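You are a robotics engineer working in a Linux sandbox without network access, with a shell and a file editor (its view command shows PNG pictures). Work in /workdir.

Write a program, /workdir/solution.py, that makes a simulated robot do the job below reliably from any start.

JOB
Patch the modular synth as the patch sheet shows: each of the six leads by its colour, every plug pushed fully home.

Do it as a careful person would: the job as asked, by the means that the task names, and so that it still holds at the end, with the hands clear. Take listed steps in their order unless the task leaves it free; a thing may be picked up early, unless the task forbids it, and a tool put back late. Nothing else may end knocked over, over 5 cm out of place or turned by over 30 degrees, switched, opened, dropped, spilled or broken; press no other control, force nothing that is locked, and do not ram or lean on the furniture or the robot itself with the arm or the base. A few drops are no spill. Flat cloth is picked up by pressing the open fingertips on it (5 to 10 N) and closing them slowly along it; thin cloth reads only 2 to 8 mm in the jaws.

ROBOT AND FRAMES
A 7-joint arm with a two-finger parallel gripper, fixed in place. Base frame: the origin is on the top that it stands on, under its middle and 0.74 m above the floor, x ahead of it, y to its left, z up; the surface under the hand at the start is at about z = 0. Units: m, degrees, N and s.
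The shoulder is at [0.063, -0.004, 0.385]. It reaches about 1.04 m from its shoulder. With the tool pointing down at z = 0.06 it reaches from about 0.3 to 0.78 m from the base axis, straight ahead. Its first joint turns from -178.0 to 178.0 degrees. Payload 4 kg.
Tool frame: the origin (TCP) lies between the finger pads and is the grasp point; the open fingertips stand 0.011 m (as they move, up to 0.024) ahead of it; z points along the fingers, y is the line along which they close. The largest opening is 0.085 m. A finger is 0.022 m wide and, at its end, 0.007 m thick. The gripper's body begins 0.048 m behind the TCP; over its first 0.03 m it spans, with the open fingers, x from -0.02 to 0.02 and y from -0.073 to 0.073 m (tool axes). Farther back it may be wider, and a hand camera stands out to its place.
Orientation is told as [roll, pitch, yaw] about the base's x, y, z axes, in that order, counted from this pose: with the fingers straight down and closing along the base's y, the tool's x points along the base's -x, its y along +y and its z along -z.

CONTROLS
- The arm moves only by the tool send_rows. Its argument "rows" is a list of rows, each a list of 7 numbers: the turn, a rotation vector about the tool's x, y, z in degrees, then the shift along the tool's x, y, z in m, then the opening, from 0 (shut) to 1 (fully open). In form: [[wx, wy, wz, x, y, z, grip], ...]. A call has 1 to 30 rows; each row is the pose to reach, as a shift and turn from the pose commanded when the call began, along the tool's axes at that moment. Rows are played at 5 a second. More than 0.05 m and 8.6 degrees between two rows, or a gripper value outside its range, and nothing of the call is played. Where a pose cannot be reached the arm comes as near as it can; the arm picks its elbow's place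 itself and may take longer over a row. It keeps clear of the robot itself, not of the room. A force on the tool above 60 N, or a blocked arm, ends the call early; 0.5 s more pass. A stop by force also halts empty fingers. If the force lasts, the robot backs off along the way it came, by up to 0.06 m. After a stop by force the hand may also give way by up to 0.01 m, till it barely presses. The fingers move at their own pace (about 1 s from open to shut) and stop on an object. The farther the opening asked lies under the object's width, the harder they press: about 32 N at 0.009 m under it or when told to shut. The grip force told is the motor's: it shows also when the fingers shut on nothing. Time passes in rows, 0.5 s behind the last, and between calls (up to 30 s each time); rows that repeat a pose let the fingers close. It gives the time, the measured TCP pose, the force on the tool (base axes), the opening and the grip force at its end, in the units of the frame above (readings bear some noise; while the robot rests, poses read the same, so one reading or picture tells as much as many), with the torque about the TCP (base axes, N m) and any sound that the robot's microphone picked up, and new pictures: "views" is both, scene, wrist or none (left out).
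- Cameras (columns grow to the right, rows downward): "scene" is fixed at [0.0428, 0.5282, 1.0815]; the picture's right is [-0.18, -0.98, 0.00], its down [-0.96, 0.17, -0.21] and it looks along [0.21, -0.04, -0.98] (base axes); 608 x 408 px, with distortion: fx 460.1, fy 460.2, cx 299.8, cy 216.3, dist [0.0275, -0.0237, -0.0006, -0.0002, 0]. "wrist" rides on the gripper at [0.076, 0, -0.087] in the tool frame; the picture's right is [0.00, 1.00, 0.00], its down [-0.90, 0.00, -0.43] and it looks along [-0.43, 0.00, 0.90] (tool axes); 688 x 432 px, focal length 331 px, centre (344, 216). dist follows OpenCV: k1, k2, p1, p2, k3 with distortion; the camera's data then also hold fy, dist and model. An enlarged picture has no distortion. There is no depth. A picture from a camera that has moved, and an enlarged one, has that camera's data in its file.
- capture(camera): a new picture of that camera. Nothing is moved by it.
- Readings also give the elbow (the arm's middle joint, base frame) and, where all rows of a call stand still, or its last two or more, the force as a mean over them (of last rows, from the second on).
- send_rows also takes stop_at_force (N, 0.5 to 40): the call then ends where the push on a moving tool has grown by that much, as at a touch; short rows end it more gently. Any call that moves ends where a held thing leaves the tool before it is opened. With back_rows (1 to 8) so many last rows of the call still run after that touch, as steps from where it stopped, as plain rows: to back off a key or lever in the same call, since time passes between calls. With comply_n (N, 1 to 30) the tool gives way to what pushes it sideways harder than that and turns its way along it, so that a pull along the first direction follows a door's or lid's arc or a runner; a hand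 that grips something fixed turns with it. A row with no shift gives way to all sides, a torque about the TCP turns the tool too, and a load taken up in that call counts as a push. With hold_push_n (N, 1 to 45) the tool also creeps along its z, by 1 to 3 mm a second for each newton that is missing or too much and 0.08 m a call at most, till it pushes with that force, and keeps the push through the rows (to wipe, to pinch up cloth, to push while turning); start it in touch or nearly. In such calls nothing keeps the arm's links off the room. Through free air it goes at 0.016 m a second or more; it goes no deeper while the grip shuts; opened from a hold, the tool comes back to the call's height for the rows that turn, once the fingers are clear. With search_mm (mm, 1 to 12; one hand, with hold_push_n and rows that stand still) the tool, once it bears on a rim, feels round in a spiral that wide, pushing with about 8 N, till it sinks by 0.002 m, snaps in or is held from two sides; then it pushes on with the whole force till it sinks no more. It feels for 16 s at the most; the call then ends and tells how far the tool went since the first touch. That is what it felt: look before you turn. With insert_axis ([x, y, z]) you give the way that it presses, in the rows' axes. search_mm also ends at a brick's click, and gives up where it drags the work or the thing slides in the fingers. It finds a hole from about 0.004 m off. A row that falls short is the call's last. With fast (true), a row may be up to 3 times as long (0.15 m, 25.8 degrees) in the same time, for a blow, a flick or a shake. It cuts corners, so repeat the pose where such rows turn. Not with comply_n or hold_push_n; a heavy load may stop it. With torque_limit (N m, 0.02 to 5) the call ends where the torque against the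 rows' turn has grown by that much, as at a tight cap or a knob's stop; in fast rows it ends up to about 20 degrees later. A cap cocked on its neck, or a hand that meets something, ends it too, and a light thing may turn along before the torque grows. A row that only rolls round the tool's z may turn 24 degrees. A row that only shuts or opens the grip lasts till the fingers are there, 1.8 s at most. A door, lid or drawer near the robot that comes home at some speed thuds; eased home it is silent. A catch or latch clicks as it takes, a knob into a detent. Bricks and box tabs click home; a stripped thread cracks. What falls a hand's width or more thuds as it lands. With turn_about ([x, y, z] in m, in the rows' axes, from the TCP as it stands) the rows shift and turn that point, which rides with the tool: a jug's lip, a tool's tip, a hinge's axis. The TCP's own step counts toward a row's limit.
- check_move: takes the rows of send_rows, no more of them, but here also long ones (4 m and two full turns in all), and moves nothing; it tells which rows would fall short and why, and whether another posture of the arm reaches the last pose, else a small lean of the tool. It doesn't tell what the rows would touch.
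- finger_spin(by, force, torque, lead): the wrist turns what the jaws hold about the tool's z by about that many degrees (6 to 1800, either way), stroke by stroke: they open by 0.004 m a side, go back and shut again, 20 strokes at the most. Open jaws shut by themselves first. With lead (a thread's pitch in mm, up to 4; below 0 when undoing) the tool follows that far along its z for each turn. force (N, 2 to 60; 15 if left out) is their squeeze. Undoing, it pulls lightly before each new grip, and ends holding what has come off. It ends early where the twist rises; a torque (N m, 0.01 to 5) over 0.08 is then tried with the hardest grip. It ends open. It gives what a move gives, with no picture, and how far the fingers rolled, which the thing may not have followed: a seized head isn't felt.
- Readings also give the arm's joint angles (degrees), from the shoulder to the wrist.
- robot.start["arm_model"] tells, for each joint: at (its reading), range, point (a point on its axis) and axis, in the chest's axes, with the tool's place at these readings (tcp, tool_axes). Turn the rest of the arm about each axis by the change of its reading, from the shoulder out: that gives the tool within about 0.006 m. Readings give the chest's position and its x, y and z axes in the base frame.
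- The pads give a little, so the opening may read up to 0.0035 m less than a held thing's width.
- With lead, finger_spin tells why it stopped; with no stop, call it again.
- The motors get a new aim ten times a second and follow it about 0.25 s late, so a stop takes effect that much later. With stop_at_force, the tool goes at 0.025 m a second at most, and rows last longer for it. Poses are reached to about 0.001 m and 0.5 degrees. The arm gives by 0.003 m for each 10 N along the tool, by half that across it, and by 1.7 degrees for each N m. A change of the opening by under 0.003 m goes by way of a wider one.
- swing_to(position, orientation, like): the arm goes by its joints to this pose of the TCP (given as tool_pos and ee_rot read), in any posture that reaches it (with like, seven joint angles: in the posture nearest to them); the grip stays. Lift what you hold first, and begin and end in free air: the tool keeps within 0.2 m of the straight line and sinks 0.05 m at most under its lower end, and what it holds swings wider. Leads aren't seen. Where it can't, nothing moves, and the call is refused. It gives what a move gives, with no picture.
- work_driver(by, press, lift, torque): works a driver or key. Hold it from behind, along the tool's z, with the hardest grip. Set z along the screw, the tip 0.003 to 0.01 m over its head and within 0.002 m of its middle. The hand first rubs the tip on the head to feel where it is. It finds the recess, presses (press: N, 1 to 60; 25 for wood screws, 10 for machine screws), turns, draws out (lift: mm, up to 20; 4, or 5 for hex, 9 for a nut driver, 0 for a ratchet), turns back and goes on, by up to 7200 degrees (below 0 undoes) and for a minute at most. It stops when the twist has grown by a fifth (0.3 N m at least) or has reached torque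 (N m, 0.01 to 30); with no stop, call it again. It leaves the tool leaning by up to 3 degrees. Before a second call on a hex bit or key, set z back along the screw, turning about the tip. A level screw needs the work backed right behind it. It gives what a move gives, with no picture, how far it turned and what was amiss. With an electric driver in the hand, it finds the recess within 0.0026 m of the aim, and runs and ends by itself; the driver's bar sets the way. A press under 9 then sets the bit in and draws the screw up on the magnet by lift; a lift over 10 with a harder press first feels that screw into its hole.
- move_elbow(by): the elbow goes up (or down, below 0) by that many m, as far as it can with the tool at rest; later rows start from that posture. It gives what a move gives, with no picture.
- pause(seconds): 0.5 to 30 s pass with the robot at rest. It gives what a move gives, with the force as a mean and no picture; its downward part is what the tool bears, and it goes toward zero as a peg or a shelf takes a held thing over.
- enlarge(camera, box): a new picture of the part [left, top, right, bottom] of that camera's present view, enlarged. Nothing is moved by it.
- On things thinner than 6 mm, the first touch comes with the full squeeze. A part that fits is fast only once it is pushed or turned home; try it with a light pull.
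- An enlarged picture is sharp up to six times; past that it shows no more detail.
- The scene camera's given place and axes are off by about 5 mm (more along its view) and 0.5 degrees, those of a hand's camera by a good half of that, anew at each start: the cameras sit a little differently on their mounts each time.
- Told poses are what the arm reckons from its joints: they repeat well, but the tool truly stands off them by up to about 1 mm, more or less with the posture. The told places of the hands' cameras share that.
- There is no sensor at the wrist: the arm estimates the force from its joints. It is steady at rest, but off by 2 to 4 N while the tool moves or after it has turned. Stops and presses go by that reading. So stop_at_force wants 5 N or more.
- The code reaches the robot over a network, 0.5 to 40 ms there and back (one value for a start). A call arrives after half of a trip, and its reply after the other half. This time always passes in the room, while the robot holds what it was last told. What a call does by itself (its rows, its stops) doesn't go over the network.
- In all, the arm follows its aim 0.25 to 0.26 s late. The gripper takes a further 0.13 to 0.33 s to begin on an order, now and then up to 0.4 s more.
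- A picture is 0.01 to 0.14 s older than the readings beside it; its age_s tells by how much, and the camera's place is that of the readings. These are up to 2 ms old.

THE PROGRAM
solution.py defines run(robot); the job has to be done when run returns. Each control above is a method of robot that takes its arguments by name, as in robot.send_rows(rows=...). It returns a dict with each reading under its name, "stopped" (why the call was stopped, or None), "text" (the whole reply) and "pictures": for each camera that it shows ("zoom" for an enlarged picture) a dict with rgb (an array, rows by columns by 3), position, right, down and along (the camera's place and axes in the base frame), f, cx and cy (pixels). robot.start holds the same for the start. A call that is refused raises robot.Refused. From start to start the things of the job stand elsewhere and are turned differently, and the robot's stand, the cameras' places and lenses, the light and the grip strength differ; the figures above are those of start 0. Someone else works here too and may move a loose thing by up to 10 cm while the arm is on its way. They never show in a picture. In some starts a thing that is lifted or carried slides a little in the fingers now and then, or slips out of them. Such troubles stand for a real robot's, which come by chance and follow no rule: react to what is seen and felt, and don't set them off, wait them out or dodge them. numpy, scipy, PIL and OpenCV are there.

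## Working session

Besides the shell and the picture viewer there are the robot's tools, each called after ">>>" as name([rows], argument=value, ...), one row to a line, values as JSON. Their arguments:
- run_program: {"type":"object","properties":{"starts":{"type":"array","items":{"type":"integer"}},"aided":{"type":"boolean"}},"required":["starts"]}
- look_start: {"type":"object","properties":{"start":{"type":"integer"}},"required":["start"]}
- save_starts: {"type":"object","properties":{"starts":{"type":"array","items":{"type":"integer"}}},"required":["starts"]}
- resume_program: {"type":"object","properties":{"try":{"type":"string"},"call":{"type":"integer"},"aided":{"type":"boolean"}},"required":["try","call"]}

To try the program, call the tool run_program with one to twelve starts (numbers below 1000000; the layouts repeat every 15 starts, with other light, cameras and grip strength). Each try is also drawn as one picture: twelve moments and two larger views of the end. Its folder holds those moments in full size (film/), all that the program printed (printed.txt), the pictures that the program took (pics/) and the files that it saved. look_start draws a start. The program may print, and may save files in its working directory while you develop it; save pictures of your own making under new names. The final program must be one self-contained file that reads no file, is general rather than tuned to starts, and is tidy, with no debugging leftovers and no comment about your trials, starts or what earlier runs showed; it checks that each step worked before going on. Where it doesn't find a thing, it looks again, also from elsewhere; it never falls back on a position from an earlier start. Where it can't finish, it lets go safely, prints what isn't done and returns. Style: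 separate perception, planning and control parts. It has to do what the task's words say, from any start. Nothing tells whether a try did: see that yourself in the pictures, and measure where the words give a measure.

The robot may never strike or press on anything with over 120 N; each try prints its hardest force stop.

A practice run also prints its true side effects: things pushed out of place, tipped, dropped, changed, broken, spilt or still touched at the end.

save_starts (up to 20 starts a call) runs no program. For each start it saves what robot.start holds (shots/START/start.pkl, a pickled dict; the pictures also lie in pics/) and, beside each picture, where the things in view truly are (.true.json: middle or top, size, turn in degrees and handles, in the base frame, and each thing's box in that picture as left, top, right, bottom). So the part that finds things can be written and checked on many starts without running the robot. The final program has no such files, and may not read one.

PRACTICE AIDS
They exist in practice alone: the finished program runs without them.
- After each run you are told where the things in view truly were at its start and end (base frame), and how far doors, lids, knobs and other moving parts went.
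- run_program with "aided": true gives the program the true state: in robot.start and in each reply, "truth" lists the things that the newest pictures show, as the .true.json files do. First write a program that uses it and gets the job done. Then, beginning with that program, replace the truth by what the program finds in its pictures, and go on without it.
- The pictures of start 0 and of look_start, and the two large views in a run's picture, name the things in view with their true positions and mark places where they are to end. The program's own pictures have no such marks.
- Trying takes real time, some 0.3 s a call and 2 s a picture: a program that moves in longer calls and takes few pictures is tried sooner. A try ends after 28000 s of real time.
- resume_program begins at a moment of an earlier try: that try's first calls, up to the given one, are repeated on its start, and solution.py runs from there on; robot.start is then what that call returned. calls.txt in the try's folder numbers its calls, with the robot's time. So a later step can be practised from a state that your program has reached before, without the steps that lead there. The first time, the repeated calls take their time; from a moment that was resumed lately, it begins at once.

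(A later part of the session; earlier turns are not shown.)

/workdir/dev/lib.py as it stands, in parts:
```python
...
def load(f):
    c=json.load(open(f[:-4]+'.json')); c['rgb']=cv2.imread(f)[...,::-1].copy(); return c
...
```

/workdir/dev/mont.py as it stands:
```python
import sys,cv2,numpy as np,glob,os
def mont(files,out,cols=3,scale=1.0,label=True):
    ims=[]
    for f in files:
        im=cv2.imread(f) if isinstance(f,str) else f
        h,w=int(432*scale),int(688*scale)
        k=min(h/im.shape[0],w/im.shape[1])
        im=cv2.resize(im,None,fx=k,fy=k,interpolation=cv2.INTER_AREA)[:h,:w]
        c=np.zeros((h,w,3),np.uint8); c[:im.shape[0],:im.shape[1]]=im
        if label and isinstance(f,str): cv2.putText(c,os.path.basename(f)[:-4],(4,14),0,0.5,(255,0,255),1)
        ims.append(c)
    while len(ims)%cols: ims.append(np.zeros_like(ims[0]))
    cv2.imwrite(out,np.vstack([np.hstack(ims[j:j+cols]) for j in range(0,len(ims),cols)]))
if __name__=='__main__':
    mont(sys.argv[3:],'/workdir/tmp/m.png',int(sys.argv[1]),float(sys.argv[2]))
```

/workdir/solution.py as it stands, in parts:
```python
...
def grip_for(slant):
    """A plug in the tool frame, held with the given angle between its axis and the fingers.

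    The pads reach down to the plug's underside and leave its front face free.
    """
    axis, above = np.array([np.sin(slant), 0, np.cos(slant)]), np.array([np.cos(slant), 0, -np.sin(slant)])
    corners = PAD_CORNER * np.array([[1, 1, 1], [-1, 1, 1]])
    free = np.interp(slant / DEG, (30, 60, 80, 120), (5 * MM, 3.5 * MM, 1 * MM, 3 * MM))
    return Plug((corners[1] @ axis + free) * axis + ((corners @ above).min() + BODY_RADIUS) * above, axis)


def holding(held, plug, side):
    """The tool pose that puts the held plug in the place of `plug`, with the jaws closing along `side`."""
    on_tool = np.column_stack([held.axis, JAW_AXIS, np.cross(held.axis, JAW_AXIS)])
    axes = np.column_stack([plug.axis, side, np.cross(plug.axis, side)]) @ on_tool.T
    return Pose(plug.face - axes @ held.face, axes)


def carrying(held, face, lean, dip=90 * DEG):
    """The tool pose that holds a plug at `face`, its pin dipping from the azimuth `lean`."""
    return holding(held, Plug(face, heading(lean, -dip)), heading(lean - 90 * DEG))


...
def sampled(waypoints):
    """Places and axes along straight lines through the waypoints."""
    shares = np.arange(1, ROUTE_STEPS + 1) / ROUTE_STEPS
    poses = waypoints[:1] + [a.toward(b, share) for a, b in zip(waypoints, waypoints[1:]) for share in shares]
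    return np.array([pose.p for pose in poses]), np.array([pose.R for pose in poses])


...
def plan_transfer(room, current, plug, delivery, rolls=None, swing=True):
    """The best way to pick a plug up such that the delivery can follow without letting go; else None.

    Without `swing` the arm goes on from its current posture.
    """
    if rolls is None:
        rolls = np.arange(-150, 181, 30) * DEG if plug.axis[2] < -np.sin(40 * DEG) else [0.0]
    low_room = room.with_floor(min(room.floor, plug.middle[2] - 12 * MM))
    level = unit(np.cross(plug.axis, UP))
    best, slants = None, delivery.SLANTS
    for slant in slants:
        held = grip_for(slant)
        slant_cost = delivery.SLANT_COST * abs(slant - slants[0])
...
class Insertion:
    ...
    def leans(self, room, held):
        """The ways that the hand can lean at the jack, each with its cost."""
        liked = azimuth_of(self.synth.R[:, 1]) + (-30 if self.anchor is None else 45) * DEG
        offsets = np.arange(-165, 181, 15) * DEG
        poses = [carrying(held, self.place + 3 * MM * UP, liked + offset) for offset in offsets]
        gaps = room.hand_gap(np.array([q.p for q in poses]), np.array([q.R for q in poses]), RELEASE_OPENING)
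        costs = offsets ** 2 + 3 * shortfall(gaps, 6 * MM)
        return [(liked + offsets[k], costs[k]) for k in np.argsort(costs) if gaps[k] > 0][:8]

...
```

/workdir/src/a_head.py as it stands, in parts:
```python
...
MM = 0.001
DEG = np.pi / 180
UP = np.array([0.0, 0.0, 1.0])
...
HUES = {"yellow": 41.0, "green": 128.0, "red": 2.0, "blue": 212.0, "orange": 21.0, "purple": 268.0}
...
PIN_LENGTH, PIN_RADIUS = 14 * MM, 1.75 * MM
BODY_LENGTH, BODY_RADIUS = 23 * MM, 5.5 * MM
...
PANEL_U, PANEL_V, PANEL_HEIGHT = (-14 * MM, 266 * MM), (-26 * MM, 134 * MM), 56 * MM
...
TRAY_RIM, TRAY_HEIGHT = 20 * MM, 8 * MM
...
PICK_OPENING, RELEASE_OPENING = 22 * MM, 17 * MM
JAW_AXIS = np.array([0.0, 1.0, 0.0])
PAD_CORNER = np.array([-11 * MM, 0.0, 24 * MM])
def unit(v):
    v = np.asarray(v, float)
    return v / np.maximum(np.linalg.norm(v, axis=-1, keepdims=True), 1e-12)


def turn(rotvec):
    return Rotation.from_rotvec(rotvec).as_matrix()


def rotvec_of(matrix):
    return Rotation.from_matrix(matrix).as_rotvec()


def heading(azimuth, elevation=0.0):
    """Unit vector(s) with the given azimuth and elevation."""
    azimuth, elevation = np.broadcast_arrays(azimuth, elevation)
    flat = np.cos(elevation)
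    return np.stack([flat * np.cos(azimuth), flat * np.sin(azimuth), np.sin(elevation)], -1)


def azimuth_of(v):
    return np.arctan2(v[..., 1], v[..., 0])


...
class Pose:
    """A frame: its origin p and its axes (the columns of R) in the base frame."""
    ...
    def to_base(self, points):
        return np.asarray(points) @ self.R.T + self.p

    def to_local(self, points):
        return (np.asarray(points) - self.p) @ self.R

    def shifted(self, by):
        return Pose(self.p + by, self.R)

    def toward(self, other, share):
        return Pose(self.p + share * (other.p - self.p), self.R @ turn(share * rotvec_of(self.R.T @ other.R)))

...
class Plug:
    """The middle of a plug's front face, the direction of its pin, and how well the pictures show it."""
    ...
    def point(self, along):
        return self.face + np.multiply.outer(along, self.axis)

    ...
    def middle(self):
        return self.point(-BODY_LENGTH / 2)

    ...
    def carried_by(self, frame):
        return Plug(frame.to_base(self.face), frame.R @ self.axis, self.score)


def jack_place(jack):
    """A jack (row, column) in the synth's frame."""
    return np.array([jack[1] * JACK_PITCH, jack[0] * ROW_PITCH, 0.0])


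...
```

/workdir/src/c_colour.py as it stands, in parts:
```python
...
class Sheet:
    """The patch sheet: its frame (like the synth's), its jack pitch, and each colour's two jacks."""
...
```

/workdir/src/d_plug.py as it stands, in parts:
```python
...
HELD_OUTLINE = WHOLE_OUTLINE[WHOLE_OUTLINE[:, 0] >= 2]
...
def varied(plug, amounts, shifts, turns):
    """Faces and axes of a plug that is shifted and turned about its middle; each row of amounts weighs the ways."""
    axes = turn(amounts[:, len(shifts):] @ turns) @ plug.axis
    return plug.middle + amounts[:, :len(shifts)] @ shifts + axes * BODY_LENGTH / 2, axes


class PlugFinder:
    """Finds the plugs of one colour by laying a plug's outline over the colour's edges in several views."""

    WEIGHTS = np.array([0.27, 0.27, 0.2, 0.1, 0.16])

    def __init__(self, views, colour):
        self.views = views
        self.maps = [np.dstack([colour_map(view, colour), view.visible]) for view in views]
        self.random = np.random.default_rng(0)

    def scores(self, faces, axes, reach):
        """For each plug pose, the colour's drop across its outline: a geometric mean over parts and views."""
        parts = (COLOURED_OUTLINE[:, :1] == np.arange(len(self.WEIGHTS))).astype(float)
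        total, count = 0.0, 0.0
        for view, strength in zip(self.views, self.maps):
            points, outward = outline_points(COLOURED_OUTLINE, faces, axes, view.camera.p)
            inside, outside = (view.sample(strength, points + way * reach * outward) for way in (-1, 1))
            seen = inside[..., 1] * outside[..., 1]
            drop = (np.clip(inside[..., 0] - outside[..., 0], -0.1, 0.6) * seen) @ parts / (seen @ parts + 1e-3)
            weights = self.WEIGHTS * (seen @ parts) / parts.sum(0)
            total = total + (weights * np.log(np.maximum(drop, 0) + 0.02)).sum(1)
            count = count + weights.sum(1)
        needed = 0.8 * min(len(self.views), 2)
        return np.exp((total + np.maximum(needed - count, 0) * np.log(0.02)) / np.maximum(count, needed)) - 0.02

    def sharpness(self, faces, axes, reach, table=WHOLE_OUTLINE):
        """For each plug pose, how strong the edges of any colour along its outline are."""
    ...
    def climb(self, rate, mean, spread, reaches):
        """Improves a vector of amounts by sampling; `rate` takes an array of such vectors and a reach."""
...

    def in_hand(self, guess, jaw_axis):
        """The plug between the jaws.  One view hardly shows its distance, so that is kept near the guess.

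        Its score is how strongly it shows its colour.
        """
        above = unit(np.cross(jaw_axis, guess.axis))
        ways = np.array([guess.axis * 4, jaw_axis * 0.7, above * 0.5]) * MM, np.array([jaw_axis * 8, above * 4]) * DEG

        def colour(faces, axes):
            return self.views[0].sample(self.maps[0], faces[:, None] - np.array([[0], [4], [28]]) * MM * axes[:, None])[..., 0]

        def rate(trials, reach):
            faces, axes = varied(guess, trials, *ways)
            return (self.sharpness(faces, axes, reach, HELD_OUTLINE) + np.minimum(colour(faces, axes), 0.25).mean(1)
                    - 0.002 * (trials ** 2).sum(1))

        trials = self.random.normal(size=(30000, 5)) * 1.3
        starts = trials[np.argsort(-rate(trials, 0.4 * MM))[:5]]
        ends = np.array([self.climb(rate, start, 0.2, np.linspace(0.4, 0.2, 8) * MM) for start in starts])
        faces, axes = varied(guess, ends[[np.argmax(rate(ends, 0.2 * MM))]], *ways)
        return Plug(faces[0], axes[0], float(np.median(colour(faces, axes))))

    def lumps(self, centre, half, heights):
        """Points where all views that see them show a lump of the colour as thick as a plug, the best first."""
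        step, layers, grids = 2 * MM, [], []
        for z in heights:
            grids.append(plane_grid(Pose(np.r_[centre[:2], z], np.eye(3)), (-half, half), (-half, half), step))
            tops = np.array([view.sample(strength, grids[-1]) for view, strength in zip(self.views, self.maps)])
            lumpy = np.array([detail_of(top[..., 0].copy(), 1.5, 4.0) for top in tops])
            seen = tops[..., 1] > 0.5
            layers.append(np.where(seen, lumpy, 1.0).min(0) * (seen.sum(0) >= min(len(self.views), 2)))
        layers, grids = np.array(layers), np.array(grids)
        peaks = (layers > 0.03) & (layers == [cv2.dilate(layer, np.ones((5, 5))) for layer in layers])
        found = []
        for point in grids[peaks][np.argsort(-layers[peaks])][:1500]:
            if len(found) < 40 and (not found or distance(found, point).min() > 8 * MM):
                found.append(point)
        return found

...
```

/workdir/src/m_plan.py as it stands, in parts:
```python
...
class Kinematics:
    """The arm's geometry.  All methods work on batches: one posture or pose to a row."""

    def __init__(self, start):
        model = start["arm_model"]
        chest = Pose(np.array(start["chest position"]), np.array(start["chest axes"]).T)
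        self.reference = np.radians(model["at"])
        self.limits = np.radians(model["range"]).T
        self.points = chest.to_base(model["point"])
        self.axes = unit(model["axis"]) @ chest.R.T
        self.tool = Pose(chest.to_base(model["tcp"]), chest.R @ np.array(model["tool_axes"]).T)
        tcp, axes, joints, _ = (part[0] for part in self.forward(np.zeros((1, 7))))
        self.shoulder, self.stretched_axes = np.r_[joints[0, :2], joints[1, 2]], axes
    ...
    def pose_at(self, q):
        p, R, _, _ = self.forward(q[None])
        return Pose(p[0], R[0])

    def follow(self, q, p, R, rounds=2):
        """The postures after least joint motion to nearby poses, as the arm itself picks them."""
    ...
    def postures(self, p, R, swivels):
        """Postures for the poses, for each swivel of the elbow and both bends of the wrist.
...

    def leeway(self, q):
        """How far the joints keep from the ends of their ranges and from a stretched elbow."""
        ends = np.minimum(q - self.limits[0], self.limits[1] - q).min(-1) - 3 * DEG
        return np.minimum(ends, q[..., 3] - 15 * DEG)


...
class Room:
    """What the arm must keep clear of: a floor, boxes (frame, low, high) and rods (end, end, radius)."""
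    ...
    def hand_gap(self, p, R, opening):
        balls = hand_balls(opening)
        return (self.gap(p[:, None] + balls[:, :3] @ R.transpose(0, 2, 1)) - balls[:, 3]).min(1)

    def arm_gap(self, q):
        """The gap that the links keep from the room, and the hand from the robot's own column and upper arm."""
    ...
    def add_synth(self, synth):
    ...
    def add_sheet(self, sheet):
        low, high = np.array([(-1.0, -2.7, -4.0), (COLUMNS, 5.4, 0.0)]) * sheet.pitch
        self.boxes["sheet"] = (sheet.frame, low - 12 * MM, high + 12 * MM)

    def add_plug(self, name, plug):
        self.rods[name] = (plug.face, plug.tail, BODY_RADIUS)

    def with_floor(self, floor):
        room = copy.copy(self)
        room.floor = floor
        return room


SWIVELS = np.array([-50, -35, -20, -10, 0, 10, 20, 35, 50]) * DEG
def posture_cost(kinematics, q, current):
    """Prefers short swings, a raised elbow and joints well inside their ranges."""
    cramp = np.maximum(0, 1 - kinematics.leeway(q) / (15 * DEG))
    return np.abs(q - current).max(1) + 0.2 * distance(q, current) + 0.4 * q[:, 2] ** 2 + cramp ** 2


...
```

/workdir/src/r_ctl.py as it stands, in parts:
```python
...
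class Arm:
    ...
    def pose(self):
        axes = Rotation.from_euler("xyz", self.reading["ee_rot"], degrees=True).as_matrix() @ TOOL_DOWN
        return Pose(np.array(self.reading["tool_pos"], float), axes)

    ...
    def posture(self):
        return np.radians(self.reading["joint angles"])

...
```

View /workdir/tmp/m.png

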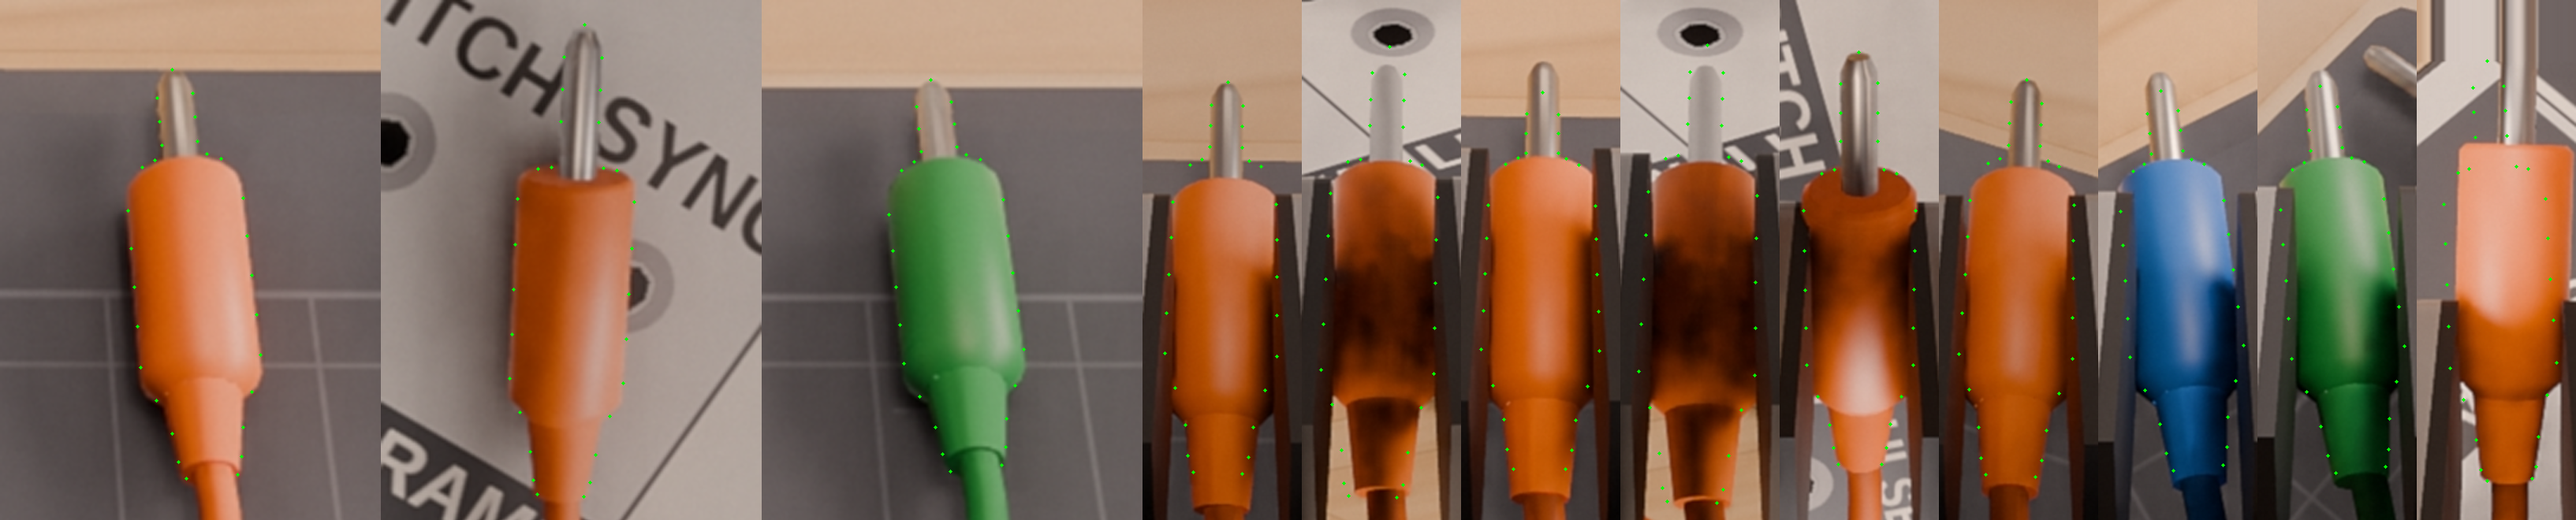

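```bash
cd /workdir && python - <<'EOF'
s=open('src/d_plug.py').read()
a=s.index('    def in_hand'); b=s.index('    def lumps')
s=s[:a]+'''    def in_hand(self, guess, jaw_axis):
        """The plug between the jaws.  One view hardly shows its distance and slant, so these stay as guessed."""
        ways = np.array([guess.axis * 4, jaw_axis * 0.7]) * MM, np.cross(jaw_axis, guess.axis)[None] * 4 * DEG

        def rate(trials, reach):
            faces, axes = varied(guess, trials, *ways)
            return (self.sharpness(faces, axes, reach, HELD_OUTLINE) - 0.002 * (trials ** 2).sum(1)
                    + self.scores(faces, axes, 2 * reach, self.HELD_WEIGHTS))

        trials = self.random.normal(size=(8000, 3)) * 1.3
        start = trials[np.argmax(rate(trials, 0.4 * MM))]
        faces, axes = varied(guess, self.climb(rate, start, 0.2, np.linspace(0.4, 0.2, 8) * MM)[None], *ways)
        return Plug(faces[0], axes[0], float(self.scores(faces, axes, 0.6 * MM, self.HELD_WEIGHTS)[0]))

'''+s[b:]
s=s.replace("0.1, 0.16])\n","0.1, 0.16])\n    HELD_WEIGHTS = np.array([0.0, 0.0, 0.8, 0.0, 0.2])\n")
s=s.replace("def scores(self, faces, axes, reach):","def scores(self, faces, axes, reach, part_weights=WEIGHTS):").replace("len(self.WEIGHTS)","len(part_weights)").replace("weights = self.WEIGHTS *","weights = part_weights *")
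open('src/d_plug.py','w').write(s)
s=open('src/m_plan.py').read()
s=s.replace("ends = np.minimum(q - self.limits[0], self.limits[1] - q).min(-1) - 3 * DEG","ends = np.minimum(q - self.limits[0], self.limits[1] - q).min(-1) - 2 * DEG")
s=s.replace('''    def leeway(self, q):''','''    def uncramped(self, pose, pivot):
        """The pose, turned about a point as little as it takes to keep the wrist away from the shoulder."""
        to_wrist, to_shoulder = pose.p - self.hand * pose.R[:, 2] - pivot, self.shoulder - pivot
        a, b = np.linalg.norm([to_wrist, to_shoulder], axis=1)
        wanted, now = np.arccos(np.clip([(a ** 2 + b ** 2 - self.WRIST_ROOM ** 2) / 2, to_wrist @ to_shoulder] / (a * b), -1, 1))
        away = turn(max(wanted - now, 0) * unit(np.cross(to_shoulder, to_wrist)))
        return Pose(pivot + away @ (pose.p - pivot), away @ pose.R)

    def leeway(self, q):''')
s=s.replace('''one posture or pose to a row."""
''','''one posture or pose to a row."""

    WRIST_ROOM = 0.29
''')
open('src/m_plan.py','w').write(s)
EOF
cat > src/o_transfer.py <<'EOF'
def grip_for(slant):
    """A plug in the tool frame, held with the given angle between its axis and the fingers.

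    The pads reach down to the plug's underside and leave its front face free.
    """
    axis, above = np.array([np.sin(slant), 0, np.cos(slant)]), np.array([np.cos(slant), 0, -np.sin(slant)])
    corners = PAD_CORNER * np.array([[1, 1, 1], [-1, 1, 1]])
    free = np.interp(slant / DEG, (30, 60, 80, 120), (5 * MM, 3.5 * MM, 1 * MM, 3 * MM))
    return Plug((corners[1] @ axis + free) * axis + ((corners @ above).min() + BODY_RADIUS) * above, axis)


def holding(held, plug, side):
    """The tool pose that puts the held plug in the place of `plug`, with the jaws closing along `side`."""
    under = unit(np.cross(held.axis, JAW_AXIS))
    on_tool = np.column_stack([held.axis, np.cross(under, held.axis), under])
    axes = np.column_stack([plug.axis, side, np.cross(plug.axis, side)]) @ on_tool.T
    return Pose(plug.face - axes @ held.face, axes)


def carrying(held, face, lean, dip=90 * DEG):
    """The tool pose that holds a plug at `face`, its pin dipping from the azimuth `lean`."""
    return holding(held, Plug(face, heading(lean, -dip)), heading(lean - 90 * DEG))


def backed_off(pose, by):
    return pose.shifted(-by * pose.R[:, 2])


def sampled(waypoints, steps=3):
    """Places and axes along straight lines through the waypoints."""
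    p, R = np.array([pose.p for pose in waypoints]), np.array([pose.R for pose in waypoints])
    leg, share = np.repeat(np.arange(len(p) - 1), steps), np.tile(np.arange(1, steps + 1) / steps, len(p) - 1)[:, None]
    turns = rotvec_of(R[:-1].transpose(0, 2, 1) @ R[1:])
    return np.vstack([p[:1], p[leg] + share * (p[leg + 1] - p[leg])]), np.vstack([R[:1], R[leg] @ turn(share * turns[leg])])


def shortfall(value, wanted):
    return np.maximum(0, 1 - value / wanted) ** 2


class Grasp:
    """A way to pick a plug up, with the hand turned by `skew` from the plug's heading.

    The closing jaws straighten a skewed plug.
    """

    PIVOT, MOST_ASKEW = 16 * MM, 52 * DEG

    def __init__(self, kinematics, plug, slant, skew):
        side = heading(azimuth_of(plug.axis) + skew - 90 * DEG)
        axis = unit(plug.axis - (plug.axis @ side) * side)
        self.slant, self.skew, self.askew = slant, skew, abs(np.arcsin(plug.axis @ side))
        self.held = grip_for(slant)
        self.opening = PICK_OPENING + 0.25 * MM * self.askew / DEG
        self.pose = holding(self.held, Plug(plug.point(-self.PIVOT) + self.PIVOT * axis, axis), side)
        self.over = self.pose.shifted(20 * MM * np.cross(side, axis))
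        hover = backed_off(self.pose, 70 * MM).shifted(15 * MM * UP)
        hover = kinematics.uncramped(hover, plug.middle)
        self.lookouts = [hover.shifted(way * 35 * MM * hover.R[:, 1]) for way in (-1, 1)]

    def gap(self, room):
        return room.hand_gap(*sampled(self.lookouts + [self.over, self.pose.toward(self.over, 0.2)]), self.opening).min()


@dataclass
class Transfer:
    """How a plug is picked up, from which posture, and which way the hand leans at the end."""
    cost: float
    grasp: Grasp
    lean: float
    posture: np.ndarray


def strain_along(room, q, p, R):
    """The cost of following each path from each posture; it is infinite where the arm cannot."""
    kinematics = room.kinematics
    leeway, gap, jerk = np.full(len(q), np.inf), np.full(len(q), np.inf), np.zeros(len(q))
    for k in range(p.shape[1]):
        before, q = q, kinematics.follow(q, p[:, k], R[:, k])
        leeway, gap = np.minimum(leeway, kinematics.leeway(q)), np.minimum(gap, room.arm_gap(q))
        jerk = np.maximum(jerk, np.abs(q - before).max(1))
    cost = 1.5 * shortfall(leeway, 12 * DEG) + 2 * shortfall(gap, 30 * MM) + jerk + 0.3 * q[:, 2] ** 2
    return np.where((leeway > 0) & (gap > 0) & (jerk < 70 * DEG), cost, np.inf)


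def plan_transfer(room, current, plug, delivery, swing=True):
    """The best way to pick a plug up such that the delivery can follow without letting go; else None.

    Without `swing` the arm goes on from its current posture.
    """
    kinematics = room.kinematics
    low_room = room.with_floor(min(room.floor, plug.middle[2] - 12 * MM, delivery.place[2] - 12 * MM))
    best = None
    for slant in delivery.SLANTS:
        slant_cost = delivery.SLANT_COST * abs(slant - delivery.SLANTS[0])
        if best and best.cost < slant_cost + 1.5:
            break
        leans = delivery.leans(low_room, grip_for(slant))
        options = []
        for skew in np.arange(-170, 181, 10) * DEG:
            grasp = Grasp(kinematics, plug, slant, skew)
            if grasp.askew < Grasp.MOST_ASKEW and grasp.gap(low_room) > 0:
                cost = slant_cost + 4 * grasp.askew ** 2 + 0.5 * abs(skew)
                options += [Transfer(cost + lean_cost, grasp, lean, None) for lean, lean_cost in leans]
        options.sort(key=lambda option: option.cost)
        for k in range(0, min(len(options), 96), 16):
            if not best or options[k].cost + 0.5 < best.cost:
                found = best_of(options[k:k + 16], room, low_room, current, delivery, swing)
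                best = found if found and (not best or found.cost < best.cost) else best
    return best


def best_of(options, room, low_room, current, delivery, swing):
    """The cheapest of the transfers that the arm can follow, completed with its posture and strain; else None."""
    kinematics = room.kinematics
    lead_in = [] if swing else [kinematics.pose_at(current)]
    paths, free = [], []
    for option in options:
        grasp = option.grasp
        route = [grasp.over] + delivery.route(kinematics, grasp.held, grasp.over, option.lean)
        if low_room.hand_gap(*sampled(route), 2 * BODY_RADIUS).min() > 0:
            free.append(option)
            paths.append(sampled(lead_in + grasp.lookouts * swing + [grasp.pose] + route[1:]))
    if not free:
        return None
    p, R = map(np.array, zip(*paths))
    q, index = kinematics.postures(p[:, 0], R[:, 0], SWIVELS) if swing else (np.tile(current, (len(p), 1)), np.arange(len(p)))
    if not len(q):
        return None
    cost = (np.array([option.cost for option in free])[index] + strain_along(room, q, p[index], R[index])
            + 0.15 * posture_cost(kinematics, q, current))
    k = np.argmin(cost)
    return Transfer(cost[k], free[index[k]].grasp, free[index[k]].lean, q[k]) if np.isfinite(cost[k]) else None


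class Delivery:
    """Carries a plug to `place`.

    The lead's other plug is either seated at the point `anchor`, or hangs free and is laid down as `laid`.
    """

    OVER_LOOPS = 75 * MM
    HANGING = 0.2  # how far the free plug's tip hangs under the held one
    OVERHANG = 60 * MM  # and how far behind it

    def __init__(self, synth, place, anchor, laid):
        self.synth, self.place, self.anchor, self.laid = synth, place, anchor, laid

    def route(self, kinematics, held, start, lean):
        """The tool's poses from `start` to just over the place."""
        plug, ending = held.carried_by(start), self.ending(held, lean)
        if self.anchor is not None:
            lift = max(self.synth.p[2] + 0.6 * self.OVER_LOOPS - plug.face[2], 0)
            lifted = start.shifted(lift * UP + 0.1 * (self.anchor - plug.face) * [1, 1, 0])
            poses = [lifted.toward(ending[0], share) for share in (0, 0.25, 0.5, 0.75)]
        else:
            height, dip = self.synth.p[2] + self.OVER_LOOPS + self.HANGING, np.arccos(held.axis[0])
            drag = azimuth_of(-self.laid.axis)
            over_spot = self.laid.point(PIN_LENGTH) - BODY_RADIUS * UP + self.OVERHANG * heading(drag)
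            lifted = Pose(start.p, start.R @ turn(-max(0, 0.75 * dip + np.arcsin(plug.axis[2])) * JAW_AXIS))
            lifted = lifted.shifted((height - held.carried_by(lifted).face[2]) * UP - 0.1 * plug.axis * [1, 1, 0])
            high = carrying(held, np.r_[over_spot[:2], height], drag, dip)
            touch = carrying(held, over_spot + self.HANGING * UP, drag, dip)
            poses = [start.toward(lifted, 0.5), lifted, lifted.toward(high, 0.5), high, touch]
        return [kinematics.uncramped(pose, pose.to_base(held.face)) for pose in poses + ending[:1]] + ending[1:]


class Insertion(Delivery):
    """Carries a plug to a jack, upright."""

    SLANTS, SLANT_COST = np.array([30, 34, 38, 43, 48, 54, 60]) * DEG, 8
    HOVER = PIN_LENGTH + 6 * MM

    def __init__(self, synth, jack, anchor=None, laid=None):
        super().__init__(synth, synth.to_base(jack_place(jack)), anchor, laid)
        self.jack = jack

    def leans(self, room, held):
        """The ways that the hand can lean at the jack, each with its cost."""
        liked = azimuth_of(self.synth.R[:, 1]) + (-30 if self.anchor is None else 45) * DEG
        offsets = np.arange(-165, 181, 15) * DEG
        poses = [carrying(held, self.place + 3 * MM * UP, liked + offset) for offset in offsets]
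        gaps = room.hand_gap(np.array([q.p for q in poses]), np.array([q.R for q in poses]), RELEASE_OPENING)
        costs = offsets ** 2 + 3 * shortfall(gaps, 6 * MM)
        return [(liked + offsets[k], costs[k]) for k in np.argsort(costs) if gaps[k] > 0][:8]

    def ending(self, held, lean):
        return [carrying(held, self.place + height * UP, lean) for height in (self.OVER_LOOPS, self.HOVER)]


class Placement(Delivery):
    """Lays a plug down anew when it cannot be picked up at a slant fit for plugging."""

    SLANTS, SLANT_COST = np.array([80, 70, 90, 60, 100, 50, 110, 40, 120, 30]) * DEG, 2

    def leans(self, room, held):
        """The headings that the plug may get, each with its cost; the cable turns it back by a part."""
        liked = azimuth_of(self.synth.R[:, 0]) + 250 * DEG
        return [(liked + offset, offset ** 2) for offset in np.array([0, -25, 25, -50]) * DEG]

    def ending(self, held, lean):
        over = np.r_[self.place[:2], self.synth.p[2] + 0.6 * self.OVER_LOOPS]
        return [carrying(held, face, lean, 0.0) for face in (over, self.place + 4 * MM * UP)]


def laying_place(synth, jack):
    """Where the free plug of a lead is laid when its other plug goes to the jack: to the left, off the cheek."""
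    tip = np.array([jack_place(jack)[0] - 0.19, 45 * MM, BODY_RADIUS])
    if tip[0] < PANEL_U[0] - 30 * MM:
        tip[2] += TRAY_HEIGHT - PANEL_HEIGHT
    else:
        tip[0] = max(tip[0], PANEL_U[0] + 20 * MM)
    axis = heading(190 * DEG)
    return Plug(tip - PIN_LENGTH * axis, axis).carried_by(synth)


EOF
cat dev/t_plan.py; python - <<'EOF'
import pickle,json
print(pickle.load(open('/workdir/dev/lay.pkl','rb'))[0])
print(open('/workdir/shots/0/pics/000_scene.true.json').read()[:1500])
EOF
ls /workdir/shots/0 /workdir/shots/0/pics
```

```text
from lib import *
for s in map(int,sys.argv[1:]):
    st=pickle.load(open(f'../shots/{s}/start.pkl','rb'))
    kin=Kinematics(st); room=Room(kin); S,q=spot_synth(View(st['pictures']['scene']))
    room.add_synth(S); room.floor=room.CLUTTER_HEIGHT
    room.add_sheet(Sheet(Pose(np.array([0.60,0.45,0.093]),np.column_stack([[0,-1,0],[.5,0,.866],[-.866,0,.5]])),0.0387,{}))
    U,V=S.R[:,0],S.R[:,1]
    T=[]
    for f in glob.glob(f'../shots/{s}/pics/*.true.json'): T+=json.load(open(f))['things']
    P=[t for t in T if 'plug' in t['name']]
    cols=list(HUES)
    t=max(P,key=lambda t:S.to_local(t['centre'])[1]); ax=heading(np.radians(t['yaw']+90)); ax*=np.sign(ax@V)
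    c0=np.array(t['centre'])-cols.index(t['name'].split()[0])*0.04*np.cross(UP,ax)
    if S.to_local(c0)[1]<0.03: c0+=0.266*ax
    print(s,S.p,np.degrees(azimuth_of(V)).round(),'base',S.to_local([0.063,0,0])[:2],'yellow far',S.to_local(c0)[:2],np.degrees(azimuth_of(ax@S.R)).round())
    cur=np.radians(st['joint angles'])
    def show(p): return 'NONE' if p is None else f"c{p.cost:.1f} s{p.slant/DEG:.0f} l{wrapped(p.lean-azimuth_of(V))/DEG:4.0f} {np.degrees(p.posture).round().astype(int)}"
    for c,o,i in [('orange',7,8),('purple',5,9),('blue',4,7),('red',3,6),('green',1,4),('yellow',0,2)]:
        t0=time.time()
        plug=Plug(c0+cols.index(c)*0.04*np.cross(UP,ax)+0.009*ax,ax)
        spot=S.to_base([max(0.005,i*0.028-0.205),0.022,0])
        a=plan_transfer(room,cur,plug,Insertion(S,(1,i),spot=spot))
        J=S.to_base(jack_place((1,i))); room.add_plug((1,i),Plug(J,-UP))
        b=plan_transfer(room,cur,Plug(spot+0.014*U+0.0055*UP,-U),Insertion(S,(0,o),anchor=J))
        room.add_plug((0,o),Plug(S.to_base(jack_place((0,o))),-UP))
        print(f'  {c:7}',show(a),'|',show(b),round(time.time()-t0,1))
(array([0.28043023, 0.30280782, 0.056     ]), array([[-0.0348995 ,  0.99939083,  0.        ],
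       [-0.99939083, -0.0348995 ,  0.        ],
       [ 0.        ,  0.        ,  1.        ]]))
{"time_s": 0.0, "things": [{"name": "yellow patch lead", "centre": [0.293, 0.401, 0.012], "corners": [[0.182, 0.415, 0.015], [0.182, 0.415, 0.015], [0.404, 0.387, 0.015], [0.404, 0.387, 0.015]], "top_z": 0.015, "box": [328, 155, 338, 244]}, {"name": "yellow patch plug", "centre": [0.161, 0.417, 0.014], "size": [0.011, 0.011, 0.046], "yaw": -97.0, "tilt": 90, "foot_top_z": [0.008, 0.021], "box": [335, 244, 340, 263]}, {"name": "yellow patch plug", "centre": [0.425, 0.384, 0.014], "size": [0.011, 0.011, 0.046], "yaw": -97.0, "tilt": 90, "foot_top_z": [0.008, 0.021], "box": [328, 137, 333, 155]}, {"name": "green patch lead", "centre": [0.298, 0.44, 0.012], "corners": [[0.187, 0.454, 0.015], [0.187, 0.454, 0.015], [0.409, 0.427, 0.015], [0.409, 0.427, 0.015]], "top_z": 0.015, "box": [312, 156, 321, 245]}, {"name": "green patch plug", "centre": [0.166, 0.457, 0.014], "size": [0.011, 0.011, 0.046], "yaw": -97.0, "tilt": 90, "foot_top_z": [0.008, 0.021], "box": [317, 245, 323, 264]}, {"name": "green patch plug", "centre": [0.43, 0.424, 0.014], "size": [0.011, 0.011, 0.046], "yaw": -97.0, "tilt": 90, "foot_top_z": [0.008, 0.021], "box": [311, 138, 316, 156]}, {"name": "red patch lead", "centre": [0.303, 0.48, 0.012], "corners": [[0.192, 0.494, 0.015], [0.192, 0.494, 0.015], [0.414, 0.466, 0.015], [0.414, 0.466, 0.015]], "top_z": 0.015, "box": [296, 156, 304, 246]}, {"name": "red patch plug", "centre": [0.171, 0.497, 0.014], "size": [0.011, 0.011, 0.046], "yaw": -97.0, "tilt": 90, "fo
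/workdir/shots/0:
pics
start.pkl

/workdir/shots/0/pics:
000_scene.json
000_scene.png
000_scene.true.json
000_wrist.json
000_wrist.png
000_wrist.true.json
```

```bash
cd /workdir/dev && cat > t_plan.py <<'EOF'
from lib import *
LAY=pickle.load(open('lay.pkl','rb'))
for s in map(int,sys.argv[1:]):
    st=pickle.load(open(f'../shots/{s}/start.pkl','rb'))
    kin=Kinematics(st); room=Room(kin); S=Pose(*LAY[s])
    room.add_synth(S); room.floor=room.CLUTTER_HEIGHT
    room.add_sheet(Sheet(Pose(np.array([0.60,0.45,0.093]),np.column_stack([[0,-1,0],[.5,0,.866],[-.866,0,.5]])),0.0387,{}))
    U,V=S.R[:,0],S.R[:,1]
    T=[]
    for f in glob.glob(f'../shots/{s}/pics/*.true.json'): T+=json.load(open(f))['things']
    P=[t for t in T if 'plug' in t['name']]
    cols=list(HUES)
    t=max(P,key=lambda t:S.to_local(t['centre'])[1]); ax=heading(np.radians(t['yaw']+90)); ax*=np.sign(ax@V)
    c0=np.array(t['centre'])-cols.index(t['name'].split()[0])*0.04*np.cross(UP,ax)
    if S.to_local(c0)[1]<0.03: c0+=0.266*ax
    print(s,S.p,np.degrees(azimuth_of(V)).round(),'base',S.to_local(kin.shoulder)[:2],'yellow far',S.to_local(c0)[:2],np.degrees(azimuth_of(ax@S.R)).round())
    cur=np.radians(st['joint angles'])
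    def show(p): return 'NONE                  ' if p is None else f"c{p.cost:4.1f} s{p.grasp.slant/DEG:.0f} k{p.grasp.skew/DEG:4.0f} l{(p.lean-azimuth_of(U))/DEG%360:4.0f} "
    for c,o,i in [('orange',7,8),('purple',5,9),('blue',4,7),('red',3,6),('green',1,4),('yellow',0,2)]:
        t0=time.time()
        plug=Plug(c0+cols.index(c)*0.04*np.cross(UP,ax)+0.009*ax,ax)
        laid=laying_place(S,(1,i))
        a=plan_transfer(room,cur,plug,Insertion(S,(1,i),laid=laid))
        J=S.to_base(jack_place((1,i))); room.add_plug((1,i),Plug(J,-UP))
        dip=25*DEG*(c=='green')
        b=[plan_transfer(room,cur,Plug(laid.face+UP*.004*(c=='green'),S.R@heading(az*DEG,-dip)),Insertion(S,(0,o),anchor=J)) for az in (160,185)]
        room.add_plug((0,o),Plug(S.to_base(jack_place((0,o))),-UP))
        print(f'  {c:7}',show(a),'|',*map(show,b),round(time.time()-t0,1),flush=True)
EOF
export OMP_NUM_THREADS=1; (python t_plan.py 0 1 2 3 4 5 6 7 > ../tmp/a.txt 2>&1 &  python t_plan.py 8 9 10 11 12 13 14 > ../tmp/b.txt 2>&1; wait); cat ../tmp/a.txt ../tmp/b.txt
```

```text
0 [0.2804 0.3028 0.056 ] -2.0 base [ 0.3103 -0.2096] yellow far [-0.0864  0.1421] 85.0
  orange  c 1.4 s30 k   0 l  60  | c 2.6 s30 k  10 l 135  c 1.1 s30 k   0 l 135  1.4
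  purple  c 1.5 s30 k   0 l  60  | c 3.3 s38 k  30 l 135  c 1.5 s34 k  10 l 135  1.7
  blue    c 2.3 s30 k   0 l 105  | c 2.5 s30 k  10 l 135  c 1.2 s30 k   0 l 135  1.4
  red     c 2.2 s30 k   0 l 105  | c 3.4 s34 k  40 l 135  c 1.4 s34 k  10 l 135  2.0
  green   c 1.4 s30 k   0 l  45  | c 2.4 s38 k  20 l 135  c 2.6 s43 k   0 l 135  1.4
  yellow  c 1.4 s30 k -10 l  45  | c 4.1 s48 k -10 l 135  c 4.6 s48 k -10 l 135  1.3
1 [0.2804 0.2178 0.056 ] -2.0 base [ 0.2254 -0.2127] yellow far [-0.1282  0.1702] 92.0
  orange  c 1.4 s30 k   0 l  60  | c 1.5 s30 k  20 l 135  c 0.8 s30 k   0 l 135  1.1
  purple  c 1.5 s30 k   0 l  60  | c 2.7 s38 k  20 l 135  c 1.3 s34 k  10 l 120  1.4
  blue    c 2.3 s30 k   0 l 105  | c 1.6 s30 k  20 l 135  c 0.9 s30 k   0 l 135  1.1
  red     c 2.4 s30 k   0 l 105  | c 3.2 s38 k  30 l 135  c 1.3 s34 k  10 l 135  1.3
  green   c 1.4 s30 k   0 l  45  | c 3.4 s38 k  20 l 135  c 3.0 s43 k   0 l 135  1.6
  yellow  c 1.3 s30 k   0 l  45  | c 5.3 s48 k  20 l 135  c 4.8 s48 k -10 l 135  2.4
2 [0.2271 0.3042 0.056 ] 14.0 base [ 0.2546 -0.2357] yellow far [-0.0636  0.2244] 69.0
  orange  c 1.4 s30 k   0 l  60  | c 1.7 s30 k  20 l 135  c 0.9 s30 k   0 l 135  1.0
  purple  c 1.7 s30 k  10 l  60  | c 2.6 s38 k  20 l 135  c 1.3 s34 k  10 l 135  1.3
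  blue    c 2.3 s30 k   0 l 105  | c 1.8 s30 k  20 l 135  c 0.9 s30 k   0 l 135  1.0
  red     c 2.2 s30 k   0 l 105  | c 3.0 s38 k  30 l 135  c 1.3 s34 k  10 l 135  1.5
  green   c 1.3 s30 k   0 l  45  | c 2.6 s38 k  20 l 135  c 2.3 s43 k   0 l 135  1.3
  yellow  c 1.2 s30 k   0 l  45  | c 4.6 s48 k -10 l 135  c 4.7 s48 k -10 l 135  1.5
3 [0.3507 0.0497 0.056 ] -34.0 base [ 0.2039 -0.2133] yellow far [-0.0914  0.2323] 68.0
  orange  NONE                   | c 1.5 s30 k  10 l 135  c 0.8 s30 k   0 l 135  0.8
  purple  NONE                   | c 2.7 s38 k  20 l 135  c 1.3 s34 k  10 l 120  1.0
  blue    NONE                   | c 1.6 s30 k  20 l 135  c 0.9 s30 k   0 l 135  0.7
  red     NONE                   | c 3.0 s38 k  20 l 135  c 1.3 s34 k  10 l 135  0.9
  green   NONE                   | c 3.6 s38 k  20 l 135  c 3.3 s43 k   0 l 135  1.5
  yellow  NONE                   | c 5.3 s48 k  20 l 135  c 4.9 s48 k -10 l 135  2.2
4 [0.2616 0.274  0.056 ] 2.0 base [ 0.2666 -0.2111] yellow far [-0.1048  0.1783] 87.0
  orange  c 1.3 s30 k   0 l  45  | c 1.8 s30 k  20 l 135  c 1.0 s30 k   0 l 135  1.1
  purple  c 1.4 s30 k   0 l  60  | c 3.4 s38 k  30 l 135  c 1.5 s34 k  10 l 135  1.7
  blue    c 2.2 s30 k   0 l 105  | c 2.2 s30 k  10 l 135  c 1.1 s30 k   0 l 135  1.3
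  red     c 2.2 s30 k   0 l 105  | c 3.3 s38 k  30 l 135  c 1.5 s34 k  10 l 135  2.0
  green   c 1.3 s30 k   0 l  45  | c 3.1 s38 k  20 l 135  c 2.5 s43 k   0 l 135  1.4
  yellow  c 1.3 s30 k   0 l  45  | c 4.9 s48 k -10 l 135  c 4.7 s48 k -10 l 135  2.4
5 [0.2371 0.2492 0.056 ] 14.0 base [ 0.1991 -0.2322] yellow far [-0.0566  0.2362] 73.0
  orange  c 1.4 s30 k   0 l  60  | c 1.2 s30 k  10 l 135  c 0.8 s30 k   0 l 135  1.1
  purple  c 1.5 s30 k   0 l  60  | c 2.6 s38 k  10 l 135  c 1.3 s34 k  10 l 135  1.6
  blue    c 2.2 s30 k   0 l 105  | c 1.7 s30 k  20 l 135  c 0.9 s30 k   0 l 135  1.0
  red     c 2.2 s30 k   0 l 105  | c 2.7 s38 k  20 l 135  c 1.3 s34 k  10 l 135  1.3
  green   c 1.4 s30 k   0 l  45  | c 3.5 s38 k  20 l 135  c 3.2 s43 k   0 l 135  1.5
  yellow  c 1.6 s30 k -10 l  45  | c 5.3 s48 k  20 l 135  c 4.8 s48 k -10 l 135  2.1
6 [0.2545 0.291  0.056 ] -6.0 base [ 0.3097 -0.1629] yellow far [-0.1136  0.2098] 96.0
  orange  c 1.3 s30 k   0 l  45  | c 2.6 s30 k  20 l 135  c 1.8 s30 k   0 l 135  1.7
  purple  c 1.5 s30 k   0 l  60  | c 3.9 s34 k  40 l 135  c 1.9 s34 k  10 l 135  2.0
  blue    c 2.2 s30 k   0 l 105  | c 2.8 s30 k  20 l 135  c 2.0 s30 k   0 l 135  1.6
  red     c 2.2 s30 k   0 l 105  | c 3.8 s34 k  40 l 135  c 1.9 s34 k  10 l 135  2.3
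  green   c 1.3 s30 k   0 l  45  | c 3.1 s38 k  20 l 135  c 2.7 s43 k   0 l 135  1.4
  yellow  c 1.2 s30 k   0 l  45  | c 4.6 s48 k -10 l 135  c 4.7 s48 k -10 l 135  1.6
7 [0.2554 0.2978 0.056 ] -2.0 base [ 0.3045 -0.1848] yellow far [-0.1269  0.2193] 95.0
  orange  c 1.3 s30 k   0 l  45  | c 2.6 s30 k  20 l 135  c 1.6 s30 k   0 l 135  1.8
  purple  c 1.5 s30 k   0 l  60  | c 3.8 s38 k  20 l 135  c 2.0 s34 k  10 l 135  1.9
  blue    c 2.2 s30 k   0 l 105  | c 2.9 s30 k  20 l 150  c 2.0 s30 k   0 l 135  1.6
  red     c 2.2 s30 k   0 l 105  | c 3.8 s34 k  40 l 135  c 1.8 s34 k  10 l 135  2.3
  green   c 1.3 s30 k   0 l  45  | c 3.0 s38 k  20 l 135  c 2.6 s43 k   0 l 135  1.3
  yellow  c 1.3 s30 k   0 l  45  | c 4.4 s48 k -10 l 135  c 4.7 s48 k -10 l 135  1.8
8 [0.2366 0.289  0.056 ] 2.0 base [ 0.2826 -0.1865] yellow far [-0.1457  0.1826] 93.0
  orange  c 1.4 s30 k   0 l  60  | c 2.4 s30 k  20 l 135  c 1.2 s30 k   0 l 135  1.3
  purple  c 1.5 s30 k   0 l  60  | c 3.6 s38 k  20 l 135  c 1.8 s34 k  10 l 135  1.8
  blue    c 2.2 s30 k   0 l 105  | c 2.6 s30 k  20 l 135  c 1.5 s30 k   0 l 135  1.3
  red     c 2.2 s30 k   0 l 105  | c 3.7 s34 k  40 l 135  c 1.7 s34 k  10 l 135  2.3
  green   c 1.3 s30 k   0 l  45  | c 3.2 s38 k  20 l 135  c 2.7 s43 k   0 l 135  1.3
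  yellow  c 1.3 s30 k   0 l  45  | c 4.9 s48 k -10 l 135  c 4.7 s48 k -10 l 135  2.4
9 [ 0.366 -0.201  0.056] -90.0 base [ 0.306  -0.2008] yellow far [-0.163  0.212] 107.0
  orange  c 1.4 s30 k   0 l  45  | c 2.6 s30 k  20 l 135  c 1.1 s30 k   0 l 135  1.5
  purple  c 1.9 s30 k  10 l  60  | c 3.4 s38 k  30 l 135  c 1.7 s34 k  10 l 135  2.0
  blue    c 2.2 s30 k  10 l 105  | c 2.9 s30 k  20 l 135  c 1.4 s30 k   0 l 135  2.0
  red     c 2.0 s30 k   0 l 105  | c 3.5 s34 k  40 l 135  c 1.6 s34 k  10 l 135  1.9
  green   c 1.3 s30 k   0 l  45  | c 2.6 s38 k  20 l 135  c 2.5 s43 k   0 l 135  1.4
  yellow  c 1.3 s30 k   0 l  45  | c 4.3 s48 k -10 l 135  c 4.7 s48 k -10 l 135  1.6
10 [0.2854 0.2228 0.056 ] -2.0 base [ 0.2305 -0.2175] yellow far [-0.1328  0.157 ] 95.0
  orange  c 1.4 s30 k   0 l  45  | c 1.8 s30 k  20 l 135  c 1.1 s30 k   0 l 135  1.1
  purple  c 1.4 s30 k   0 l  60  | c 2.9 s38 k  20 l 120  c 1.5 s34 k  10 l 135  1.3
  blue    c 2.2 s30 k   0 l 105  | c 1.9 s30 k  20 l 135  c 1.1 s30 k   0 l 135  1.0
  red     c 2.4 s30 k   0 l 105  | c 3.4 s38 k  30 l 135  c 1.5 s34 k  10 l 135  1.9
  green   c 1.3 s30 k   0 l  45  | c 3.4 s38 k  20 l 135  c 2.7 s43 k   0 l 135  1.5
  yellow  c 1.3 s30 k   0 l  45  | c 5.3 s48 k  20 l 135  c 4.8 s48 k -10 l 135  2.2
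11 [0.2766 0.169  0.056 ] 2.0 base [ 0.1614 -0.2225] yellow far [-0.1071  0.1972] 92.0
  orange  c 1.5 s30 k -10 l  60  | c 1.4 s30 k  10 l 135  c 0.9 s30 k   0 l 120  1.1
  purple  c 1.5 s30 k   0 l  60  | c 2.5 s38 k  10 l 135  c 1.5 s34 k  10 l 135  1.7
  blue    c 2.4 s30 k -10 l 105  | c 1.5 s30 k  10 l 135  c 1.1 s30 k   0 l 135  0.9
  red     c 2.6 s30 k -10 l 105  | c 2.9 s38 k  20 l 120  c 1.5 s34 k  10 l 135  1.7
  green   c 1.7 s30 k -10 l  45  | c 3.8 s43 k  10 l 135  c 3.7 s43 k   0 l 135  1.8
  yellow  c 1.6 s30 k -10 l  45  | c 5.3 s48 k  20 l 135  c 4.9 s48 k -10 l 135  2.5
12 [0.2454 0.2728 0.056 ] -2.0 base [ 0.279  -0.1757] yellow far [-0.1421  0.1957] 98.0
  orange  c 1.4 s30 k   0 l  60  | c 2.4 s30 k  20 l 135  c 1.3 s30 k   0 l 135  1.2
  purple  c 1.5 s30 k   0 l  60  | c 3.7 s38 k  30 l 135  c 1.8 s34 k  10 l 135  1.8
  blue    c 2.3 s30 k   0 l 105  | c 2.5 s30 k  20 l 135  c 1.8 s30 k   0 l 135  1.3
  red     c 2.4 s30 k -10 l 105  | c 3.8 s34 k  40 l 135  c 1.8 s34 k  10 l 135  2.1
  green   c 1.2 s30 k   0 l  45  | c 3.2 s38 k  20 l 135  c 3.0 s43 k   0 l 135  1.3
  yellow  c 1.2 s30 k   0 l  45  | c 5.1 s54 k   0 l 135  c 4.7 s48 k -10 l 135  2.2
13 [0.2199 0.2947 0.056 ] 10.0 base [ 0.2625 -0.2087] yellow far [-0.0944  0.2385] 78.0
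  orange  c 1.3 s30 k   0 l  60  | c 1.9 s30 k  20 l 135  c 1.2 s30 k   0 l 135  1.1
  purple  c 1.5 s30 k   0 l  60  | c 3.5 s38 k  20 l 135  c 1.7 s34 k  10 l 135  1.7
  blue    c 2.2 s30 k   0 l 105  | c 2.4 s30 k  10 l 135  c 1.3 s30 k   0 l 135  1.4
  red     c 2.2 s30 k   0 l 105  | c 3.5 s38 k  30 l 135  c 1.6 s34 k  10 l 135  2.1
  green   c 1.4 s30 k   0 l  45  | c 3.3 s38 k  20 l 135  c 2.6 s43 k   0 l 135  1.4
  yellow  c 1.3 s30 k   0 l  45  | c 5.0 s48 k -10 l 135  c 4.8 s48 k -10 l 135  2.4
14 [0.2404 0.3128 0.056 ] -2.0 base [ 0.3188 -0.1692] yellow far [-0.0973  0.1453] 95.0
  orange  c 1.3 s30 k   0 l  45  | c 2.5 s30 k  20 l 135  c 1.8 s30 k   0 l 135  1.3
  purple  c 1.5 s30 k   0 l  60  | c 3.9 s34 k  40 l 135  c 1.9 s34 k  10 l 135  1.9
  blue    c 2.2 s30 k   0 l 105  | c 2.8 s30 k  20 l 135  c 1.8 s34 k  10 l 135  1.7
  red     c 2.2 s30 k   0 l 105  | c 3.8 s34 k  40 l 135  c 1.8 s34 k  10 l 135  2.2
  green   c 1.3 s30 k   0 l  45  | c 3.0 s38 k  20 l 135  c 2.6 s43 k   0 l 135  1.3
  yellow  c 1.5 s30 k -10 l  45  | c 4.3 s48 k -10 l 135  c 4.7 s48 k -10 l 135  1.3
```

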